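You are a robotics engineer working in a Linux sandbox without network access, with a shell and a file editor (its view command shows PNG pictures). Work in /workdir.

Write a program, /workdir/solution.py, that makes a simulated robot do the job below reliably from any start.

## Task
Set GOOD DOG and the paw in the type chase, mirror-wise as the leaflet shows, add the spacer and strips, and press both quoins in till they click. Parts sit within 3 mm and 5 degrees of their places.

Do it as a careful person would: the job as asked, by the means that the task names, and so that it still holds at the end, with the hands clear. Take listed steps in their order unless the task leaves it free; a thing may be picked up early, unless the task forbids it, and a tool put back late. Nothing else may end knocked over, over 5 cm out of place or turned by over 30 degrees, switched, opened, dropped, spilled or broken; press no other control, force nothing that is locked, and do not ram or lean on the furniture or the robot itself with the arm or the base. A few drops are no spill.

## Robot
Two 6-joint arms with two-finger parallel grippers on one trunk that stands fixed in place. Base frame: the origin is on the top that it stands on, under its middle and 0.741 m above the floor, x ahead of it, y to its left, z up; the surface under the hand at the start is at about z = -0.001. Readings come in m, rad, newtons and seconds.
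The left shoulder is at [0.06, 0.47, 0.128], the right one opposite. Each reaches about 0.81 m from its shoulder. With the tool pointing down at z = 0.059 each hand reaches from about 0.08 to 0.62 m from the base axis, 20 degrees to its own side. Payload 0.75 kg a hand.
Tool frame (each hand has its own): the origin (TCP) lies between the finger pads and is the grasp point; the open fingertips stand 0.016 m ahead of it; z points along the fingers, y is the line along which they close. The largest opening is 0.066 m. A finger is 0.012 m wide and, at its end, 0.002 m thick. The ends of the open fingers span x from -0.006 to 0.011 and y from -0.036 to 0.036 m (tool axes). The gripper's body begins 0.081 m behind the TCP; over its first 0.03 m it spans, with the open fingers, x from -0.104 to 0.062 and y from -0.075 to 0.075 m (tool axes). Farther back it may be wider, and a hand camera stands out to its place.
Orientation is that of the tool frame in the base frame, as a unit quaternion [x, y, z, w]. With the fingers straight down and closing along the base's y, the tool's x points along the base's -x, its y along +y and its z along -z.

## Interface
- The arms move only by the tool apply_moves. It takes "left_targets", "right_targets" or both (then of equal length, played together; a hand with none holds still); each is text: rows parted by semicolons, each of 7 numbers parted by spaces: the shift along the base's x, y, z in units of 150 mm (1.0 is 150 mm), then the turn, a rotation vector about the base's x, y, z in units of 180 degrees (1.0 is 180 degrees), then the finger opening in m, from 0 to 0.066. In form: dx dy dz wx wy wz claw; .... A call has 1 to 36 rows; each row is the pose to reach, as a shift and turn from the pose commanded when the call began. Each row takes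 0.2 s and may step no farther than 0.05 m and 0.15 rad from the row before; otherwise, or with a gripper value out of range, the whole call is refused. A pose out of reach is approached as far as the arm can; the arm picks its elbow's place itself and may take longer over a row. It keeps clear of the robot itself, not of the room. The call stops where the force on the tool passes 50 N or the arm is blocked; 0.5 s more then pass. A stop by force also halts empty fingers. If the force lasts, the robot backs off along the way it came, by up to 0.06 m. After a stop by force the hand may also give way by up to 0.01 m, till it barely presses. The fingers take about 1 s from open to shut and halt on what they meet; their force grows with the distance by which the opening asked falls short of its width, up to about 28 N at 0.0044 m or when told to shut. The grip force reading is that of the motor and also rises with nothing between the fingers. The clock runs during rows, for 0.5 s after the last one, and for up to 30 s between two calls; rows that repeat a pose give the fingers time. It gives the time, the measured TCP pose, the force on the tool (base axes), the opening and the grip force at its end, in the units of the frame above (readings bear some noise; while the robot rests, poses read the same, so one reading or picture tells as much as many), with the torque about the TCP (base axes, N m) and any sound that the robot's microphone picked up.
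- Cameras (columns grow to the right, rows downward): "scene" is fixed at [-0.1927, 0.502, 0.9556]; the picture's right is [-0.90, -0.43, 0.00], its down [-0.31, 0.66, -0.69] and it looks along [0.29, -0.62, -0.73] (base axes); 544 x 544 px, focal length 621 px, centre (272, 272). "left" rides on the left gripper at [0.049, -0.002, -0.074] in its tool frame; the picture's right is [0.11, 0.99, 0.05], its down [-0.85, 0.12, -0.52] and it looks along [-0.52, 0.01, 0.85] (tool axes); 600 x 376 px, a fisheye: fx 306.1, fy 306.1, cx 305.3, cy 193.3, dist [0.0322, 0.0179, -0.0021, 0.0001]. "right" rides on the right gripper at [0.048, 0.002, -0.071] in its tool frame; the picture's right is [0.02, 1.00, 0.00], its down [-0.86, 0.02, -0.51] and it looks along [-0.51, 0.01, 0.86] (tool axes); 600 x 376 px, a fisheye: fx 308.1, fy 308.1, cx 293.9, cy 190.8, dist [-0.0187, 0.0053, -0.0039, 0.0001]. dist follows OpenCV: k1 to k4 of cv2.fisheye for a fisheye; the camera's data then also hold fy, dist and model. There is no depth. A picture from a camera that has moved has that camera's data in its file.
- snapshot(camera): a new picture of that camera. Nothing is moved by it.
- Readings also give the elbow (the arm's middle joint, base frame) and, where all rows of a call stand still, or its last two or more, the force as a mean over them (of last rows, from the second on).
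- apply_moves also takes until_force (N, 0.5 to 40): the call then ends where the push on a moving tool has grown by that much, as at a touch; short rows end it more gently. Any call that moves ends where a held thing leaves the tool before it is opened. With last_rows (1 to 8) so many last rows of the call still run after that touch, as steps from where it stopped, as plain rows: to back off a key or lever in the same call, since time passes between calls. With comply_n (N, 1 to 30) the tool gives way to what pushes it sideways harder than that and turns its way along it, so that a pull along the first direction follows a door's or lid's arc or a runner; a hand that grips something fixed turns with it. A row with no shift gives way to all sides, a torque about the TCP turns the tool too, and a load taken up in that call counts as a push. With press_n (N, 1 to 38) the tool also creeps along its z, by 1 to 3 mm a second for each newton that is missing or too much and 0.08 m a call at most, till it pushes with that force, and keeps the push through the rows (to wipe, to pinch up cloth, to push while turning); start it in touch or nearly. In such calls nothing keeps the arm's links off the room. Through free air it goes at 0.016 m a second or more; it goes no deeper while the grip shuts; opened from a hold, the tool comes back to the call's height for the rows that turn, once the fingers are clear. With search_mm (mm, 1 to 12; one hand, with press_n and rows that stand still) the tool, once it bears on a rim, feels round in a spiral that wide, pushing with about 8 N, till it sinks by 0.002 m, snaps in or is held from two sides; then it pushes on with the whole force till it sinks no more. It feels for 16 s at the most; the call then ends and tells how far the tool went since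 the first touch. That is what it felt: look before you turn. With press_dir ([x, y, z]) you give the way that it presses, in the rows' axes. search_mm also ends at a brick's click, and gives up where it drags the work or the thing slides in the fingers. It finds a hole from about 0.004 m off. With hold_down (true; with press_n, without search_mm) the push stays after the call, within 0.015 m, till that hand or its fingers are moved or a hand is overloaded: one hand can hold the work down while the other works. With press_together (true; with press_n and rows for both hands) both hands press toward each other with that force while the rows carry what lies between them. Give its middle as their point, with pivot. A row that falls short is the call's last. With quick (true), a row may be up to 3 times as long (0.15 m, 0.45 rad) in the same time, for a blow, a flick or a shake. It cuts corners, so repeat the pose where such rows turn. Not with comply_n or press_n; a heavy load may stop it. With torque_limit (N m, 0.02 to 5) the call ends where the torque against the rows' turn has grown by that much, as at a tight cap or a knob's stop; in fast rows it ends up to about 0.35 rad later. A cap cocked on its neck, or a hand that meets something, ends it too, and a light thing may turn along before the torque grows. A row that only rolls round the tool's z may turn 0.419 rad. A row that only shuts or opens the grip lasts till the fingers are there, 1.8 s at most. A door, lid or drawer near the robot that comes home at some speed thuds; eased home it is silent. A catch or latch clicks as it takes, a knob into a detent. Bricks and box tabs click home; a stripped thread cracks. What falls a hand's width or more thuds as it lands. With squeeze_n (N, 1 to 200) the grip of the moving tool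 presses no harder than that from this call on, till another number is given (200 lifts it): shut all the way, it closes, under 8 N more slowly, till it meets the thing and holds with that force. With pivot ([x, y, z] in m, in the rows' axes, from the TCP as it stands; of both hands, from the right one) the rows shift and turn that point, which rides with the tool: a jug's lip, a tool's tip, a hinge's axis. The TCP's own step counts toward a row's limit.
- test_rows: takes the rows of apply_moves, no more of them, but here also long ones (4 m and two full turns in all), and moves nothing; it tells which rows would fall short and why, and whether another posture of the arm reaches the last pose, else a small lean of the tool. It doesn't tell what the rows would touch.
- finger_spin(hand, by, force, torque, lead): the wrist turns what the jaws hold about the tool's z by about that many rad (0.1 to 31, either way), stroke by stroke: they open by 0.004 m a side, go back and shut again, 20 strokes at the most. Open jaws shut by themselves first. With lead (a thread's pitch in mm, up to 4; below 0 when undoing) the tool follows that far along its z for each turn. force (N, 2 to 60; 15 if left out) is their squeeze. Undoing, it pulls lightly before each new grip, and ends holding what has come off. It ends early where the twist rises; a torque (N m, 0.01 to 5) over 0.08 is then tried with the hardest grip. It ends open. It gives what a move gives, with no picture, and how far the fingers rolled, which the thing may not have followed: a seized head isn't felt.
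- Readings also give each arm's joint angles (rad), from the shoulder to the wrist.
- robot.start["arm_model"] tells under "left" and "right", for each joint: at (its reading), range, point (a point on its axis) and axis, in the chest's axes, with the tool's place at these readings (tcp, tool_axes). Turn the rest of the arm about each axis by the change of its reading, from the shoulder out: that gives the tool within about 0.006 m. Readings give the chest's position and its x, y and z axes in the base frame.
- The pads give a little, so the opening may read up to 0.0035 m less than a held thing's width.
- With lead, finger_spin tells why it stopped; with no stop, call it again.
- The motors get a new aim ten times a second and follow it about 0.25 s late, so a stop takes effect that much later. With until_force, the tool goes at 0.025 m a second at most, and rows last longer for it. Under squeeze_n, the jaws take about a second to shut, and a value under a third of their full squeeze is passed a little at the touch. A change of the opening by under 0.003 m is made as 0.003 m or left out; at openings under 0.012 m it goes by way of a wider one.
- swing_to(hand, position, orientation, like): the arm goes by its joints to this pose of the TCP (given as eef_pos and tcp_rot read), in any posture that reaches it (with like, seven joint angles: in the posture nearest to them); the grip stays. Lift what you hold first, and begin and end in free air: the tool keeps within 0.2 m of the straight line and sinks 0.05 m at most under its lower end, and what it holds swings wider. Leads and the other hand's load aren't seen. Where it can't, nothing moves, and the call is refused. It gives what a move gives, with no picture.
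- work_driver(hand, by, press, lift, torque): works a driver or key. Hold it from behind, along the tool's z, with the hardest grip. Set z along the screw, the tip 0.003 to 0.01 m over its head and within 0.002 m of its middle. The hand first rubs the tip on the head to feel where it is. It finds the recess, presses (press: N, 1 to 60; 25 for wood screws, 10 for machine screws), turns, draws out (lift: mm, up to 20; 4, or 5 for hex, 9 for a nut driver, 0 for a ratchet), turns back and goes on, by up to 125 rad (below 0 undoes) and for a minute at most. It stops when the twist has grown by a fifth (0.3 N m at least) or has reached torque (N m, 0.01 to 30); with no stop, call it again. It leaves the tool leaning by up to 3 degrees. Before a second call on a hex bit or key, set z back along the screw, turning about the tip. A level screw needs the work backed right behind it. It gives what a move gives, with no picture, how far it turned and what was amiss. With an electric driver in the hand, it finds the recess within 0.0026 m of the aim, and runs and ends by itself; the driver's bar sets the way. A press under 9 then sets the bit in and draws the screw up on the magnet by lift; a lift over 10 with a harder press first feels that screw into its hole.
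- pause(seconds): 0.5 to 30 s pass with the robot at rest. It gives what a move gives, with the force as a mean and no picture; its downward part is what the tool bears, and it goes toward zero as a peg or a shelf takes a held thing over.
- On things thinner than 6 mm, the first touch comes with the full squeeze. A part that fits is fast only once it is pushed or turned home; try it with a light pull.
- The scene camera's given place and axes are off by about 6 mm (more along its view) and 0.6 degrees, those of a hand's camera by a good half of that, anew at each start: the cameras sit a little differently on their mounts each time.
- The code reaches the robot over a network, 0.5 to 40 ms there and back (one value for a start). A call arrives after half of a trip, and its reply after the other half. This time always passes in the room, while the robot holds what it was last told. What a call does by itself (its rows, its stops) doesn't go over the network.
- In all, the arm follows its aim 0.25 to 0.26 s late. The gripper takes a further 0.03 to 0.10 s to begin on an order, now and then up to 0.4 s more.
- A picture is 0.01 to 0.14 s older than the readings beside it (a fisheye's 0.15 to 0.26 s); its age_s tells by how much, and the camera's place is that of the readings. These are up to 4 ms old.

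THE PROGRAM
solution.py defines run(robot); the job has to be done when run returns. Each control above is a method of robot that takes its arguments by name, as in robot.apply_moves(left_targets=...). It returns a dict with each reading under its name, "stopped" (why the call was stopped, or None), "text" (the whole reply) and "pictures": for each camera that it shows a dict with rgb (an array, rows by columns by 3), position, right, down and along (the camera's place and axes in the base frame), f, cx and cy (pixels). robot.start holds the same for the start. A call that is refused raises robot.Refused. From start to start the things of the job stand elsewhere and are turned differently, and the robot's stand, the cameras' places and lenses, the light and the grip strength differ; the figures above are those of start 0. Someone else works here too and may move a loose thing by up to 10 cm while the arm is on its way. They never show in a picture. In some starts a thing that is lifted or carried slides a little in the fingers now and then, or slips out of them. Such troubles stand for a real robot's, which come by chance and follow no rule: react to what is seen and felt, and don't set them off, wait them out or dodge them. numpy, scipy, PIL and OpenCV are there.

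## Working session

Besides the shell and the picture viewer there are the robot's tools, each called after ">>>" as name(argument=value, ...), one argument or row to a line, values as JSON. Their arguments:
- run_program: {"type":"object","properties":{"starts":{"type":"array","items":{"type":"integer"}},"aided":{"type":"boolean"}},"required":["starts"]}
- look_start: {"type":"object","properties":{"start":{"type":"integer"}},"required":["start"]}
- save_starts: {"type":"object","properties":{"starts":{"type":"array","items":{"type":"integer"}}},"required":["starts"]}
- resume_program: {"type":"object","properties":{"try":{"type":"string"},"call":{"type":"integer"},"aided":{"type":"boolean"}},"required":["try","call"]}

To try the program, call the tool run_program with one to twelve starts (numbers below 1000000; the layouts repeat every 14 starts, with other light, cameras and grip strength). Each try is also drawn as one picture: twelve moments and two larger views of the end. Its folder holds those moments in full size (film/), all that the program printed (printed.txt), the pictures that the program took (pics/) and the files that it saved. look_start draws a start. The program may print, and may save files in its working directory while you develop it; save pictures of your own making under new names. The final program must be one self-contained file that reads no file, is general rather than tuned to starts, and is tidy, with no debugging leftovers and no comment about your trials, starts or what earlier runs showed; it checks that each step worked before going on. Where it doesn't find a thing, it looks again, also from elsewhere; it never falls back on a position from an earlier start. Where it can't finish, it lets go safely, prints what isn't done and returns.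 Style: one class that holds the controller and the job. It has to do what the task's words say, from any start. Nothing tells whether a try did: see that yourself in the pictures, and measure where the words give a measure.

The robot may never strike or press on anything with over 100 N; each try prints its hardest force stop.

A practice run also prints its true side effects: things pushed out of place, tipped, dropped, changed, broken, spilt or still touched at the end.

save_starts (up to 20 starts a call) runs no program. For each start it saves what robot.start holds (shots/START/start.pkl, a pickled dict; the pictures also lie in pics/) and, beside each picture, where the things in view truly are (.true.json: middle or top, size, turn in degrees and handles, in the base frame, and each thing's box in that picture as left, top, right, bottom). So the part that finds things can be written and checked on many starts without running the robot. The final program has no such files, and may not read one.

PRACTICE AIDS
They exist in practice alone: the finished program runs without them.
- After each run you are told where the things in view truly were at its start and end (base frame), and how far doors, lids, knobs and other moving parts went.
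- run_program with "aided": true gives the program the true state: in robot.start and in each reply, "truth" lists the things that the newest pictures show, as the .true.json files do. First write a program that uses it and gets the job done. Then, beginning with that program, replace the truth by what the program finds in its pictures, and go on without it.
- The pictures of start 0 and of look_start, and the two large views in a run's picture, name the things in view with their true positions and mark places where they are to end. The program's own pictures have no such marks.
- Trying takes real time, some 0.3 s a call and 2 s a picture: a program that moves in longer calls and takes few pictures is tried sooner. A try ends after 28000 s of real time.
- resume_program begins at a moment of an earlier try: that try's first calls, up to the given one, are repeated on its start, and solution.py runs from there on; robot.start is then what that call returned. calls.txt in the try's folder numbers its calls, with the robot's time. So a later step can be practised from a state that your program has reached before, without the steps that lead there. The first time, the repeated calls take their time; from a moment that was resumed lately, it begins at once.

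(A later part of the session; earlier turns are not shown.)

```bash
cd /workdir/dev && cat src/j_job.py
```

```text
    # ------------------------------------------------------------------ fetching a part

    def choose(self, kind, near):
        """A loose part of this kind: of those that look most like it, the nearest to a spot."""
        def candidates():
            return [part for part in self.loose if part.kind == kind and self.doubt(part) < 3]

        self.search([kind], near)
        for spot in sorted([near[:2], *SEARCH_SPOTS], key=lambda each: np.linalg.norm(each - near[:2])):
            if not candidates():
                self.trace(kind, spot)
        if not candidates():
            raise RuntimeError(f"no {kind} was found on the table")
        needed = sum(slot.kind == kind and slot.seen is None for slot in self.slots)
        best = sorted(candidates(), key=lambda part: self.doubt(part) - part.merit)[:needed]
        return min(best, key=lambda part: (self.doubt(part), np.linalg.norm(part.pose[:3, 3] - near)))

    def confirm(self, part):
        """Measures a part anew from close by; gives None if it isn't there any more."""
        view = self.look()
        standing = part.pose[2, 2] > 0.99 and self.on_table(part.kind, part.pose, 2)
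        found = [each for each in self.observe(view, part.pose[:3, 3], 90) if self.overlap(each, part)]
        guesses = np.array([each.pose for each in [part, *found * int(standing)] if each.kind == part.kind])
        if part.kind == "O":
            guesses = np.vstack([guesses, guesses @ self.frame(turn=Z * np.pi / 2)])
        fresh = self.measure(view, part.kind, guesses, (6, 3, 0.01 if standing else 0.04, 0.1), self.forme(self.chase))
        rivals = [each for each in found if standing and each.kind != part.kind]
        self.forget(part)
        if not fresh or fresh.merit < max([0.6 if standing else 0.5, *(each.merit for each in rivals)]):
            self.doubts.append(part)
            self.barred.append(self.hand)
            return None
        self.forget(*found)
        self.loose.append(fresh)
        return fresh

    def approach(self, slot):
        """Brings the open hand over a part for the slot, looking again till the part is where it aims."""
        near, fresh = self.chase[:3, 3], None
        for _ in range(14):
            part = fresh or self.choose(slot.kind, near)
            hold = self.plan_hold(part, slot)
            above = self.backed(hold.pose @ hold.grasp)
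            off = self.difference(self.hand, above)
            if fresh and np.linalg.norm(off[:3]) < 12 and np.linalg.norm(off[3:]) < 0.15:
                return part, hold
            self.opening = OPEN
            self.travel(above)
            near, fresh = part.pose[:3, 3], self.confirm(part)
        raise RuntimeError(f"the {slot.kind} could not be made out from close by")

    def pick(self, slot):
        """Takes up a part for the slot; gives the hold, or None if the fingers did not get it."""
        part, hold = self.approach(slot)
        hand = hold.pose @ hold.grasp
        self.opening = hold.opening
        if self.settle(self.backed(hand, 15), 1.2) and self.settle(hand):
            self.grip(0)
            if -5 < self.width - self.girth(slot.kind, hold.grasp) < 3:
                grasp = np.linalg.inv(hold.pose) @ self.hand
                self.held = Record(kind=slot.kind, grasp=grasp @ self.frame(np.linalg.inv(grasp)[1, 3] * Y))
                self.forget(part)
                self.move(self.raised(hand, 20), step=8)
                return hold
        self.barred.append(hand)
        self.let_go(hold.opening)
        return None

    def holding(self):
        return bool(self.held) and self.width > 0.5 * self.girth(self.held.kind, self.held.grasp)

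    def carried(self):
        """The held part's pose."""
        return self.hand @ np.linalg.inv(self.held.grasp)

    def watch_grasp(self, view):
        """Measures how the part lies in the fingers, as it may have slid or swung there."""
        swings = self.frame(turn=np.outer((0, -0.1, 0.1, -0.25, 0.25), Y))
        found = self.measure(view, self.held.kind, self.hand @ swings @ np.linalg.inv(self.held.grasp),
                             (3, 2.5, 0.04, 0.05), self.forme(self.chase), 9)
        if found:
            self.held.grasp = np.linalg.inv(found.pose) @ self.hand

    def let_go(self, opening):
        """Opens the fingers so far and draws them back."""
        self.grip(opening)
        self.held = None
        self.move(self.backed(self.hand, 20), step=8)
        self.opening = OPEN
        self.move(self.backed(self.hand, 20), step=8)

    def put_aside(self, rest):
        """Lets the held part go on a free spot of the table, turned as given; gives that spot."""
        hand = rest @ self.held.grasp
        ways = np.array(list(product(range(130, 450, 25), range(-400, 50, 25), np.radians(range(0, 360, 30)))))
        places = self.frame(ways * (1, 1, 0) + Z * (self.table + 1 - self.lowest(hand)), ways * Z)
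        hands = places @ hand
        spine = self.apply(rest, np.outer(np.linspace(-0.5, 0.5, 5), self.size(self.held.kind) * X))
        room = self.room(places[:, None, :3, 3] + spine @ np.swapaxes(places[:, :3, :3], 1, 2) - 50 * Z, self.things())
        room = np.minimum(room, (self.leaflet[:3, 3] - places[:, :3, 3]) @ self.leaflet[:3, 0] - 60)
        costs = np.maximum(0, 45 - room) ** 2 / 60 + self.tightness(hands, self.backed(hands), self.raised(hands, 40))
        costs += 0.3 * abs(self.joints_for(hands) - self.joints).sum(1)
        costs += abs(np.linalg.norm(ways[:, :2] - self.shoulder[:2], axis=1) - 380) / 100
        hand = hands[costs.argmin()]
        self.travel(self.raised(hand, 20))
        if self.holding():
            self.settle(self.raised(hand, 6), 2)
            self.move(hand, step=3, free=False)
        spot = self.carried()[:3, 3]
        self.let_go(OPEN)
        return spot

    # ------------------------------------------------------------------ setting a part

    def chase_in(self, view):
        """The chase's pose as this view shows it."""
        solids = self.forme(self.chase)[1:] + ([(self.shapes[self.held.kind], self.carried())] if self.held else [])
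        found = self.fit(view, self.chase_shape, self.chase, (1.5, 1.0, 0.003, 0.01), solids=solids)
        return found.pose if found.support > 0.4 else self.chase

    def lay(self, slot):
        """Carries the held part to the chase and lowers it by its slot; tells whether it is seen to stand there."""
        chase = self.chase
        for _ in range(8):
            goal = chase @ self.landing(slot, self.held.grasp)[0]
            hand, off = goal @ self.held.grasp, self.difference(goal, self.carried())
            if (abs(off) < (4, 4, 3.5, 0.08, 0.08, 0.08)).all():
                return True
            if not self.holding() or self.clearance(hand) < -10:
                break
            self.clicked = False
            if np.linalg.norm(off[:2]) > 12 or off[2] < 22:
                self.travel(self.raised(hand, 35))
            elif self.settle(self.raised(hand, 27)) and self.settle(self.raised(hand, 14), 2):
                self.move(hand, step=5, free=False)
            if self.holding():
                view = self.look()
                self.watch_grasp(view)
                chase = self.chase_in(view)
        return False

    def offset(self, slot, pose):
        """A pose in the chase against a slot: the shift along the chase's axes, the tilt and the turn."""
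        turns = self.difference(slot.pose, pose @ self.likenesses(slot.kind))[:, 3:]
        turn = min(turns, key=np.linalg.norm)
        return (pose - slot.pose)[:3, 3], np.linalg.norm(turn[:2]), turn[2]

    def adopt(self, slot, pose):
        """Takes a part at this pose in the chase for the slot's, if it stands where it can be pushed home."""
        (x, y, z), tilt, turn = self.offset(slot, pose)
        far = 3 if "quoin" in slot.kind else 25
        if -3 < x < far and -far < y < 3 and abs(z) < 4.5 and tilt < 0.1 and abs(turn) < 0.25:
            slot.seen = self.frame((x, y, 0)) @ slot.pose @ self.frame(turn=Z * turn)
            return True
        return False

    def recognise(self, slot, view, chase, guess, spread):
        """Measures a slot's part in a view; tells whether it stands there."""
        found = self.measure(view, slot.kind, guess, spread, self.forme(chase, slot))
        return bool(found) and self.adopt(slot, np.linalg.inv(chase) @ found.pose)

    def recover(self, slot, spot):
        """Finds out where a slot's part has come to lie."""
        slot.seen, slot.done = None, False
        part = self.trace(slot.kind, spot)
        if part and self.adopt(slot, np.linalg.inv(self.chase) @ part.pose):
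            self.forget(part)

    def bring(self, slot):
        """Takes a part one step on: to its slot, or, if it lies badly for that, to a free spot."""
        hold = self.pick(slot)
        if hold is None:
            return
        laid = hold.rest is None and self.lay(slot)
        pose = self.carried()
        if laid or not self.holding():
            self.let_go(self.width + 5)
            view = self.look()
            if not laid or not self.recognise(slot, view, self.chase_in(view), pose, (3, 2, 0.02, 0.05)):
                self.recover(slot, pose[:3, 3])
        else:
            self.recover(slot, self.put_aside(np.eye(4) if hold.rest is None else hold.rest))

    def push(self, slot, way):
        """Pushes a part along one of the chase's axes till it lies tight, with one finger of the leaning hand."""
        across = np.cross(way, Z)
        reach, breadth = abs(np.array([way, across]) @ slot.seen[:3, :3]) @ self.size(slot.kind) / 2
        leaning = (self.frame(turn=0.36 * across) @ self.upright((0, 0, 0), np.arctan2(way[0], -way[1]))
                   @ self.frame(-OPEN / 2 * Y))
        options = np.array(list(product((4, 3, 2), (7, 9, 11, 13, 15), breadth * np.array([0, -0.3, 0.3]))))
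        tips = slot.seen[:3, 3] * (1, 1, 0) - reach * way + options @ (-way, Z, across)
        room = self.room(self.apply(leaning, self.finger_points(OPEN)) + tips[:, None] - Z, self.forme(but=slot))
        best = np.argmax(np.minimum(room, 2) + abs(options) @ (1.2, -0.4, -0.1))
        if room[best] < -3:
            return
        start = self.chase @ self.frame(tips[best]) @ leaning
        gap, rise = (slot.pose - slot.seen)[:3, 3] @ way, 30 - tips[best, 2]
        self.opening = OPEN
        self.travel(self.raised(start, rise))
        if self.settle(self.raised(start, rise - 6), 1.5) and self.settle(start, 1.5):
            self.move(self.frame((gap + 6) * self.chase[:3, :3] @ way) @ start, step=3, free=False)
            start = self.frame(gap * self.chase[:3, :3] @ way) @ start
            slot.seen = self.frame(gap * way) @ slot.seen
        self.move(start, self.raised(start, rise), step=10)

    def inspect(self):
        """Measures all that is set; looks from other sides, and then round about, for what it doesn't see."""
        unseen = [slot for slot in self.slots if slot.seen is not None]
        for yaw in (np.pi / 2, 0, np.pi):
            if unseen:
                view = self.look_at(self.chase[:3, 3], 185, yaw)
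                chase = self.chase_in(view)
                unseen = [slot for slot in unseen if not self.recognise(
                    slot, view, chase, chase @ np.array([slot.seen, slot.pose]), (2, 0.3, 0.005, 0.05))]
        for slot in unseen:
            self.recover(slot, self.apply(self.chase, slot.seen[:3, 3]))

    def within(self, slot, gap, angle):
        """Whether a slot's part is seen so near its place."""
        if slot.seen is None:
            return False
        shift, _, turn = self.offset(slot, slot.seen)
        return max(shift[0], -shift[1]) < gap and abs(turn) < np.radians(angle)

    def tighten(self, slot):
        """Pushes a part into the corner that the others leave, first along its length; tells whether it lies tight."""
        width, depth = abs(slot.pose[:2, :3]) @ self.size(slot.kind)
        for _ in range(3):
            if slot.seen is None or self.within(slot, 0.9, 1.7):
                break
            for way in (-X, Y) if width > depth + 1 else (Y, -X):
                self.push(slot, way)
            self.inspect()
        return self.within(slot, 2, 4)

    def press(self, slot):
        """Presses a quoin straight down with both fingertips, harder and harder, till it clicks."""
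        length, _, height = self.size(slot.kind)
        tops = np.array([self.upright((*slot.seen[:2, 3], height + 1), self.yaw_of(slot.pose) + turn)
                         for turn in (-np.pi / 2, np.pi / 2)])
        top = tops[abs(self.joints_for(self.chase @ tops)[:, 5]).argmin()]
        self.opening = 0.55 * length
        self.travel(self.chase @ self.raised(top, 25))
        top = self.chase_in(self.look()) @ top
        self.settle(self.raised(top, 5))
        self.move(top, step=2, free=False)
        levers = np.array([(self.hand_at(self.joints + 1e-4 * each) - self.hand)[2, 3] / 1e-4 for each in np.eye(6)])
        touching = self.inverse(self.command)
        for force in range(6, 64, 3):
            done = self.send([self.forward(touching - levers * force / STIFFNESS)] * 4)
            if self.clicked or not done or self.reply["right_contact_force"][2] > 42:
                break
        self.send([self.forward(touching)] * 2)
        self.move(self.raised(top, 25), step=8)

    def lock(self, slot):
        """Presses a quoin home; tells whether it has clicked and sits in its place."""
        for _ in range(3):
            self.press(slot)
            self.inspect()
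            if self.clicked or slot.seen is None:
                break
        return self.clicked and self.within(slot, 2.5, 4.5)

    # ------------------------------------------------------------------ the job

    def advance(self, slot):
        """Takes the next step for a slot. A part that won't go home is taken out and set anew."""
        if slot.seen is None:
            self.bring(slot)
            return
        slot.done = self.lock(slot) if "quoin" in slot.kind else self.tighten(slot)
        if not slot.done and slot.seen is not None:
            self.loose.append(Record(kind=slot.kind, pose=self.chase @ slot.seen, merit=1.0, distance=0))
            slot.seen = None

    def prepare(self):
        self.park_left_arm()
        self.survey(self.find_chase())
        for kind, x, y, turn in FORME:
            place = np.array([x - HALF_X, y + HALF_Y, SIZES[kind][2] / 2]) * self.scale
            self.slots.append(Record(kind=kind, pose=self.frame(place, Z * np.radians(turn)), seen=None, done=False, steps=0))
        self.search([slot.kind for slot in self.slots], np.array((200, -300, self.table)))

    def set_forme(self):
        while undone := [slot for slot in self.slots if not slot.done]:
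            slot = undone[0]
            slot.steps += 1
            if slot.steps > 16:
                raise RuntimeError(f"the {slot.kind} would not go into its place")
            self.advance(slot)
```

```bash
cd /workdir/dev && cat src/d_cam.py src/e_calib.py src/f_parts.py
```

```text
    # ------------------------------------------------------------------ the camera

    def camera_reading(self, picture):
        axes = np.transpose([picture["right"], picture["down"], picture["along"]])
        return self.frame(1000 * np.array(picture["position"]), Rotation.from_matrix(axes).as_rotvec())

    def look(self):
        """Takes a picture with the hand's camera."""
        picture = self.robot.snapshot(camera="right")["pictures"]["right"]
        joints = self.inverse(self.camera_reading(picture) @ np.linalg.inv(self.bracket))
        return Record(image=np.asarray(picture["rgb"], np.float32), joints=joints, width=self.width,
                      clear=self.clear_of_fingers(self.width))

    def eye(self, view):
        """The camera's true pose for a view."""
        return self.hand_at(view.joints) @ self.mount

    def project(self, points):
        """Pixels of points given in the camera's frame."""
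        lens = self.robot.start["pictures"]["right"]
        radius = np.maximum(np.hypot(points[..., 0], points[..., 1]), 1e-9)
        angle = np.arctan2(radius, points[..., 2])
        bent = angle * np.polyval([*lens["dist"][::-1], 1], np.minimum(angle, 1.4) ** 2) / radius
        return points[..., :2] * bent[..., None] * (lens["f"], lens["fy"]) + (lens["cx"], lens["cy"])

    @staticmethod
    def sample(image, pixels, border=cv2.BORDER_REPLICATE):
        flat = pixels.reshape(-1, pixels.shape[-2], 2).astype(np.float32)
        values = cv2.remap(image, flat, None, cv2.INTER_LINEAR, borderMode=border)
        return values.reshape(pixels.shape[:-1] + image.shape[2:])

    def in_sight(self, view, pixels):
        return self.sample(view.clear, pixels, cv2.BORDER_CONSTANT) > 0.99

    @staticmethod
    def finger_corners(width, side, rise):
        """Corners of a finger's section `rise` above its tip: near inner, far inner, near outer."""
        inner, outer = width / 2 + 0.093 * rise, width / 2 + 1.5 + 0.443 * rise
        near, far = 5 + 0.196 * rise, -5 - 0.349 * rise
        return np.array([(near, side * inner, -rise), (far, side * inner, -rise), (near, side * outer, -rise)])

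    def clear_of_fingers(self, width):
        """The part of the picture that the fingers leave free."""
        covered = np.zeros(np.shape(self.robot.start["pictures"]["right"]["rgb"])[:2], np.uint8)
        for side, rise in product((-1, 1), range(0, 80, 8)):
            corners = np.vstack([self.finger_corners(width, side, rise + more) for more in (0, 8)])
            if rise >= 48:
                corners = np.vstack([corners, corners + (3, side * 25, 0)])
            pixels = self.project(self.apply(np.linalg.inv(self.mount), corners))
            cv2.fillConvexPoly(covered, cv2.convexHull(np.int32(pixels.round())), 1)
        clear = 1 - cv2.dilate(covered, np.ones((7, 7), np.uint8)).astype(np.float32)
        clear[:2] = clear[-2:] = clear[:, :12] = clear[:, -12:] = 0
        return clear

    def viewpoint(self, spot, distance, yaw, lean=(0, 0, 0), beyond=0):
        """The hand pose that shows a spot ahead of the fingers, and at least so much beyond it."""
        lens = self.robot.start["pictures"]["right"]
        tip = self.apply(np.linalg.inv(self.mount), 5 * X)
        rim = lens["cy"] / lens["fy"]
        angle = max(0.55 * (rim + np.arctan2(tip[1], tip[2])), beyond / distance) - rim
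        ahead = self.apply(self.mount, distance * np.array([0, np.sin(angle), np.cos(angle)]))
        return self.frame(spot, lean) @ self.upright((0, 0, 0), yaw) @ self.frame(-ahead * (1, 0, 1))

    def plan_view(self, view, plane, half, pitch=1.0):
        """The picture laid onto a square of a plane (columns along its x), and what of that is in sight."""
        ticks = np.arange(-round(half / pitch), round(half / pitch) + 1) * pitch
        x, y = np.meshgrid(ticks, ticks)
        pixels = self.project(self.apply(np.linalg.inv(self.eye(view)) @ plane, np.stack([x, y, 0 * x], -1)))
        return self.sample(view.image, pixels), self.in_sight(view, pixels)

    # ------------------------------------------------------------------ fitting shapes to edges

    @staticmethod
    def pieces(start, end, face, other_face, length=5.0):
        """An edge cut into pieces: each has its two ends and the normals of the faces that meet there."""
        ends = np.linspace(start, end, max(1, round(np.linalg.norm(np.subtract(end, start)) / length)) + 1)
        return [(a, b, face, other_face) for a, b in zip(ends[:-1], ends[1:])]

    def make_chase(self):
        x, y, rib = HALF_X, HALF_Y, RIB_WIDTH / 2
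        ribs = [(at - rib, -y, at + rib, RIB_LENGTH - y) for at in FOOT_RIBS]
        ribs += [(x - RIB_LENGTH, at - rib, x, at + rib) for at in SIDE_RIBS]
        outer = (-x - WALL, -y - WALL, x + WALL, y + WALL)
        walls = [(*outer[:2], -x, outer[3]), (x, *outer[1:]), (*outer[:3], -y), (outer[0], y, *outer[2:])]
        edges = []
        for box, way in [(outer, 1), ((-x, -y, x, y), -1)] + [(box, 1) for box in ribs]:
            corners = np.array([(box[i], box[j], 0) for i, j in ((0, 1), (2, 1), (2, 3), (0, 3))])
            for a, b in zip(corners, np.roll(corners, -1, 0)):
                face = way * np.cross(b - a, Z) / np.linalg.norm(b - a)
                edges += self.pieces(a + WALL_TOP * Z, b + WALL_TOP * Z, face, Z)
                if box != outer:
                    edges += self.pieces(a, b, face, face)
        boxes = [((*box[:2], -BED), (*box[2:], WALL_TOP)) for box in walls + ribs]
        return Record(edges=np.array(edges), boxes=np.array(boxes))

    def edge_candidates(self, view, pixels, reach, masked=True):
        """For each edge piece: its normal, and the offsets and strengths of sharp steps beside it."""
        along = pixels[:, -1] - pixels[:, 0]
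        normal = along[:, ::-1] * (-1, 1) / (np.linalg.norm(along, axis=1, keepdims=True) + 1e-9)
        offsets = np.arange(-reach - 5, reach + 5.1, 0.5)
        comb = pixels[:, :, None] + normal[:, None, None] * offsets[:, None]
        profile = self.sample(view.image, comb).mean(1)
        fine, broad = (2 * gaussian_filter1d(profile, blur, axis=1, order=1, mode="nearest") for blur in (1.6, 6))
        sharp = np.maximum(((fine - broad) * fine).sum(2), 0) / (np.linalg.norm(fine, axis=2) + 1e-6)
        strength = sharp / np.sqrt(3 * gaussian_filter1d(profile.mean(2), 3, axis=1, mode="nearest") + 30)
        strength *= abs(offsets) <= reach
        if masked:
            strength *= self.in_sight(view, comb[:, 0]) & self.in_sight(view, comb[:, -1])
        left, middle, right = sharp[:, :-2], sharp[:, 1:-1], sharp[:, 2:]
        peaks = np.where((middle > left) & (middle >= right), strength[:, 1:-1], 0)
        exact = offsets[1:-1] + np.clip(0.25 * (left - right) / np.minimum(left - 2 * middle + right, -1e-6), -1, 1)
        best = np.argsort(-peaks, axis=1)[:, :4]
        return normal, np.take_along_axis(exact, best, 1), np.take_along_axis(peaks, best, 1)

    def hidden(self, points, eye, solids):
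        """Which points the solids (pairs of shape and pose) hide from the eye."""
        blocked = np.zeros(points.shape[:-1], bool)
        for shape, pose in solids:
            local = self.apply(np.linalg.inv(pose), points)[..., None, :]
            ray = self.apply(np.linalg.inv(pose), eye) - local + 1e-9
            low = (shape.boxes[:, 0] * self.scale + 0.2 - local) / ray
            high = (shape.boxes[:, 1] * self.scale - 0.2 - local) / ray
            blocked |= (np.maximum(np.minimum(low, high).max(-1), 0) < np.maximum(low, high).min(-1)).any(-1)
        return blocked

    def fit(self, view, shape, guess, spread, blurs=(3, 2, 1.3, 0.9), solids=()):
        """Fits a shape's pose to the picture's edges.

        `spread` tells how far it may be from the guess (sideways, up, in tilt, in turn) and `blurs`
        how many pixels an edge may be off, round by round. The result tells what share of the edges
        in sight was found (`support`; `merit` stresses its worst side), how many were in sight (`count`,
        `share`), and how sure the pose is.
        """
        eye = self.eye(view)
        to_camera = np.linalg.inv(eye)
        tether = np.kron(np.eye(2), guess[:3, :3]) / np.repeat(spread, (2, 1, 2, 1))[:, None]
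        prior = tether.T @ tether
        nudges = self.frame(0.01 * np.eye(6)[:, :3], 0.0001 * np.eye(6)[:, 3:])
        middles = shape.edges[:, :2, :2].mean(1) / shape.boxes.max((0, 1))[:2]
        sides = np.hstack([middles, -middles]).argmax(1)
        found = nothing = Record(pose=guess, support=0.0, merit=0.0, count=0, share=0.0)
        for blur in blurs:
            pose = found.pose
            ends = shape.edges[:, :2] * self.scale
            sight = self.apply(np.linalg.inv(pose), eye[:3, 3]) - ends.mean(1)
            facing = np.einsum("nfk,nk->nf", shape.edges[:, 2:], sight).max(1) > 0.1 * np.linalg.norm(sight, axis=1)
            seen = facing & self.in_sight(view, self.project(self.apply(to_camera @ pose, ends))).all(1)
            seen &= ~self.hidden(self.apply(pose, ends), eye[:3, 3], [(shape, pose), *solids]).any(1)
            if seen.sum() < 6:
                return nothing
            points = ends[seen, :1] + np.linspace(0.08, 0.92, 7)[:, None] * (ends[seen, 1:] - ends[seen, :1])
            pixels = self.project(self.apply(to_camera @ pose, points))
            normal, offsets, strength = self.edge_candidates(view, pixels, np.ceil(2.5 * blur + 1))
            trust = strength ** 2 / (strength ** 2 + (0.08 + 0.04 * blur) ** 2)
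            for _ in range(4):
                moved = np.array([self.apply(to_camera @ each, points[:, 3]) for each in (pose, *(pose @ nudges))])
                across = ((self.project(moved) - pixels[:, 3]) * normal).sum(2)
                slope = (across[1:] - across[0]).T / np.repeat([0.01, 0.0001], 3)
                gaps = offsets - across[0][:, None]
                votes = trust * np.exp(-0.5 * (gaps / blur) ** 2)
                weight = 1 / (votes.sum(1) + 0.3) / blur ** 2
                sureness = slope.T @ (slope * (votes.sum(1) * weight)[:, None])
                pull = slope.T @ ((votes * gaps).sum(1) * weight) - prior @ self.difference(guess, pose)
                step = np.linalg.solve(sureness + prior, pull)
                pose = pose @ self.frame(step[:3], step[3:])
            support = votes.max(1).mean()
            weakest = min(votes[sides[seen] == side].max(1).mean() for side in set(sides[seen]))
            found = Record(pose=pose, support=support, merit=0.75 * support + 0.25 * weakest,
                           count=seen.sum(), share=seen.sum() / facing.sum(), sureness=sureness)
        return found

    # ------------------------------------------------------------------ calibration

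    def calibrate_mount(self, views):
        """Finds where the camera sits on the hand from the outline of the open fingers."""
        view = Record(image=np.percentile([each.image for each in views], 75, axis=0).astype(np.float32))
        edges = []
        for side in (-1, 1):
            tip, low, high = (self.finger_corners(views[0].width, side, rise) for rise in (0, 2, 25))
            edges += self.pieces(tip[0] - 1.5 * X, tip[1] + 1.5 * X, Z, Z, 2)
            edges += self.pieces(low[1], high[1], Z, Z, 4) + self.pieces(low[2], high[2], Z, Z, 4)
        ends = np.array(edges)[:, :2]
        points = ends[:, :1] + np.linspace(0, 1, 7)[:, None] * (ends[:, 1:] - ends[:, :1])
        for reach in (36, 24, 16, 8, 4, 3):
            to_camera = np.linalg.inv(self.mount)
            pixels = self.project(self.apply(to_camera, points))
            normal, offsets, _ = self.edge_candidates(view, pixels, reach, masked=False)

            def gaps(shift):
                moved = self.project(self.apply(to_camera, points[:, 3] - shift))
                return ((moved - pixels[:, 3]) * normal).sum(1) - offsets[:, 0]

            solved = least_squares(gaps, np.zeros(3), loss="soft_l1", f_scale=reach / 10)
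            self.mount = self.frame(solved.x) @ self.mount
        for each in views:
            each.clear = self.clear_of_fingers(each.width)
        return np.median(abs(solved.fun)) < 1

    def spot_chase(self, view, around):
        """Looks for the chase's dark frame anywhere near a point of the table."""
        pitch, half = 2.0, 280
        image, seen = self.plan_view(view, self.frame(around), half, pitch)
        shade = np.log(image.mean(2) + 5)
        shade[~seen] = np.median(shade[seen])
        x, y = np.meshgrid(*[np.arange(-55, 56) * pitch] * 2)
        matches = []
        for yaw, size in product(np.radians(np.arange(-180, 0, 4)), (0.9, 1.0, 1.1)):
            out = np.maximum(abs(x * np.cos(yaw) + y * np.sin(yaw)) / size - HALF_X,
                             abs(y * np.cos(yaw) - x * np.sin(yaw)) / size - HALF_Y)
            bands = [np.float32((out > low) & (out < low + WALL)) for low in (-WALL - 6, 0, WALL + 2)]
            bed, wall, table = (cv2.matchTemplate(shade, band / band.sum(), cv2.TM_CCORR) for band in bands)
            _, score, _, corner = cv2.minMaxLoc(np.minimum(bed, table) + 0.5 * (bed + table) - 2 * wall)
            matches.append((score, yaw, size, corner))
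        _, yaw, size, corner = max(matches)
        eye = self.eye(view)[:3, 3]
        place = around + (*((np.array(corner) + 55) * pitch - half), 0)
        place = eye + (place - eye) * self.scale / size - 0.7 * WALL_TOP * Z
        tilts = 0.07 * np.array([0 * X, X, -X, Y, -Y])
        fits = [self.fit(view, self.chase_shape, self.frame(place, tilt) @ self.frame(turn=Z * (yaw + flip)),
                         (20, 30, 0.1, 0.1), (6, 4, 3, 2, 2, 1.3, 0.9))
                for flip, tilt in product((0, np.pi), tilts)]
        return max(fits, key=lambda found: found.support)

    def note_sighting(self, view, found):
        """Keeps a sighting of the chase for the calibration."""
        doubt = np.linalg.inv(found.sureness + 1e-4 * np.eye(6)) + np.diag([0.2] * 3 + [0.002] * 3) ** 2
        seen = np.linalg.inv(self.eye(view)) @ found.pose
        seen[:3, 3] /= self.scale
        self.sightings.append((view.joints, seen, np.linalg.inv(np.linalg.cholesky(doubt))))

    def calibrate_arm(self):
        """Fits the arm's errors, the chase's place and the kit's scale to all sightings of the chase."""
        joints, seen, weights = map(np.array, zip(*self.sightings))
        spread = np.array([0.03, 0.03, 0.08, 0.06, 0.06] + [0.012] * 4 + [1.0] * 3 + [0.006] * 3)

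        def misfit(values):
            scaled = seen.copy()
            scaled[:, :3, 3] *= values[19]
            chase = self.frame(values[15:18], Z * values[18])
            gaps = self.difference(self.hand_at(joints, values) @ self.mount @ scaled, chase)
            return np.r_[np.einsum("nij,nj->ni", weights, gaps).ravel(), values[:15] / spread, (values[19] - 1) / 0.06]

        self.calibration = least_squares(misfit, self.calibration, loss="soft_l1", f_scale=2,
                                         x_scale=np.r_[spread, 10, 10, 10, 0.03, 0.03]).x
        self.chase = self.frame(self.calibration[15:18], Z * self.calibration[18])

    def find_chase(self):
        """Finds the chase and learns the arm's errors by viewing it from several sides."""
        views = []
        spots = np.array([(330, -170, 10), (250, -130, 10), (380, -100, 10)], float)
        for spot in spots:
            self.move(self.viewpoint(spot, 340, 0.3))
            views.append(self.look())
        if not self.calibrate_mount(views):
            raise RuntimeError("the fingers were not found in the hand camera's picture")
        fits = [self.spot_chase(view, spot) for view, spot in zip(views, spots)]
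        view, found = max(zip(views, fits), key=lambda pair: pair[1].support ** 2 * pair[1].count)
        if found.support < 0.4:
            raise RuntimeError("the chase was not found")
        self.calibration[15:19] = *found.pose[:3, 3], self.yaw_of(found.pose)
        self.note_sighting(view, found)
        self.calibrate_arm()
        stations = [(240, 0.0, (0, 0)), (190, -0.8, (0.3, 0)), (150, 0.0, (0, 0)), (180, 0.8, (0, -0.35)),
                    (150, 1.6, (0, 0)), (200, 2.3, (-0.25, 0)), (160, 3.1, (0, 0)), (260, 1.6, (0.2, 0))]
        for distance, yaw, lean in stations:
            self.move(self.viewpoint(self.chase[:3, 3], distance, yaw, (*lean, 0)))
            views.append(self.look())
            self.sight_chase(views[-1], (8, 6, 4, 3, 2, 1.3, 0.9))
        self.sightings = []
        for view in views:
            found = self.fit(view, self.chase_shape, self.chase, (5, 5, 0.02, 0.02))
            if found.support > 0.4:
                self.note_sighting(view, found)
        if len(self.sightings) < 6:
            raise RuntimeError("the chase was not seen well enough to guide the arm")
        self.calibrate_arm()
        return views

    def sight_chase(self, view, blurs):
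        fits = [self.fit(view, self.chase_shape, self.chase, (10, 10, 0.02, 0.05), blurs[skip:])
                for skip in (0, 3)]
        found = max(fits, key=lambda each: each.support)
        if found.support > 0.4:
            self.note_sighting(view, found)
            self.calibrate_arm()
        return found


    # ------------------------------------------------------------------ the parts' looks

    @staticmethod
    def sign(kind, x, y):
        """Where a block's face is raised, when it stands the right way round in the chase."""
        def oval(u, v, a, b):
            return (u / a) ** 2 + (v / b) ** 2 < 1

        if kind == "O":
            return oval(x, y, 10.9, 11.3) & ~oval(x, y, 6.1, 6.6)
        if kind == "G":
            ring = ~oval(x, y, 5.3, 6.6) & ~((x < 0) & (y > 1.2) & (y < 5.2))
            return oval(x, y, 10.2, 11.3) & (ring | (x < -0.5) & (y > -3) & (y <= 1.2))
        if kind == "D":
            bow = np.minimum(x - 1.5, 0)
            return oval(bow, y, 10.5, 11.1) & (x < 9.1) & ~(oval(bow, y, 6.0, 6.4) & (x < 4.4))
        u, v = abs(x) - 8.3, y - 2.3
        toes = oval(abs(x) - 3.2, y - 7.3, 2.1, 3.2) | oval(0.94 * u - 0.34 * v, 0.34 * u + 0.94 * v, 2.1, 3.2)
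        return toes | oval(x, y + 3, 4.6, 4.8) | oval(abs(x) - 3.7, y + 5.5, 3.3, 3.2)

    def make_part(self, kind):
        """A part's edges and body; for a block also its sign's look from above, every 5 degrees."""
        half = np.array(SIZES[kind]) / 2
        edges, stamps = [], []
        square = np.array([(-1, -1, 1), (1, -1, 1), (1, 1, 1), (-1, 1, 1)])
        levels = [half * (1, 1, -1), half]
        if "quoin" in kind:
            levels[:1] = levels[0] - TAPER[0] * (X + Y), levels[0] + TAPER[1] * Z
        rings = np.array(levels)[:, None] * square
        sides = np.cross(np.roll(rings, -1, 1)[:-1] - rings[:-1], rings[1:] - rings[:-1])
        faces = np.array([[-Z] * 4, *sides / np.linalg.norm(sides, axis=2, keepdims=True), [Z] * 4])
        for level, corner in product(range(len(levels)), range(4)):
            edges += self.pieces(rings[level, corner - 1], rings[level, corner], *faces[level:level + 2, corner - 1])
            if level:
                edges += self.pieces(*rings[level - 1:level + 1, corner], *faces[level, [corner - 1, corner]])
        body = Record(edges=np.array(edges), boxes=np.array([[rings[-2, 0], half]]))
        if kind in TYPE:
            raised = self.sign(kind, *np.meshgrid(*[np.arange(-260, 261) / 20] * 2))
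            for contour in cv2.findContours(np.uint8(raised), cv2.RETR_LIST, cv2.CHAIN_APPROX_NONE)[0]:
                corners = np.insert(cv2.approxPolyDP(contour, 3, True)[:, 0] / 20 - 13, 2, half[2], axis=1)
                for a, b in zip(corners, np.roll(corners, -1, 0)):
                    out = np.cross(Z, b - a) / np.linalg.norm(b - a)
                    edges += self.pieces(a, b, out, out)
                    edges += self.pieces(a + RELIEF * Z, b + RELIEF * Z, 0.2 * Z - out, 0.2 * Z - out)
            x, y = np.meshgrid(*[np.arange(-48, 49) / 4] * 2)
            for yaw in np.radians(np.arange(0, 360, 5)):
                raised = self.sign(kind, x * np.cos(yaw) + y * np.sin(yaw), y * np.cos(yaw) - x * np.sin(yaw))
                stamps.append(self.normalised(-cv2.GaussianBlur(np.float32(raised), (0, 0), 3)[::4, ::4]))
        return Record(edges=np.array(edges), boxes=body.boxes, body=body, stamps=np.array(stamps))

    @staticmethod
    def normalised(patches):
        """The round middle of 25 x 25 patches, without their brightness and contrast."""
        values = patches[..., np.hypot(*np.mgrid[-12:13, -12:13]) < 13.2]
        values = values - values.mean(-1, keepdims=True)
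        return values / (np.linalg.norm(values, axis=-1, keepdims=True) + 1e-6)

    def size(self, kind):
        return np.array(SIZES[kind]) * self.scale

    def corners(self, kind, pose):
        return self.apply(pose, self.size(kind) * list(product((-0.5, 0.5), repeat=3)))

    def likenesses(self, kind):
        """The turns that leave a part's look as it is."""
        count = 1 if kind in ("D", "G", "paw") else 2
        return self.frame(turn=np.outer(np.arange(count) * np.pi, Z))
```

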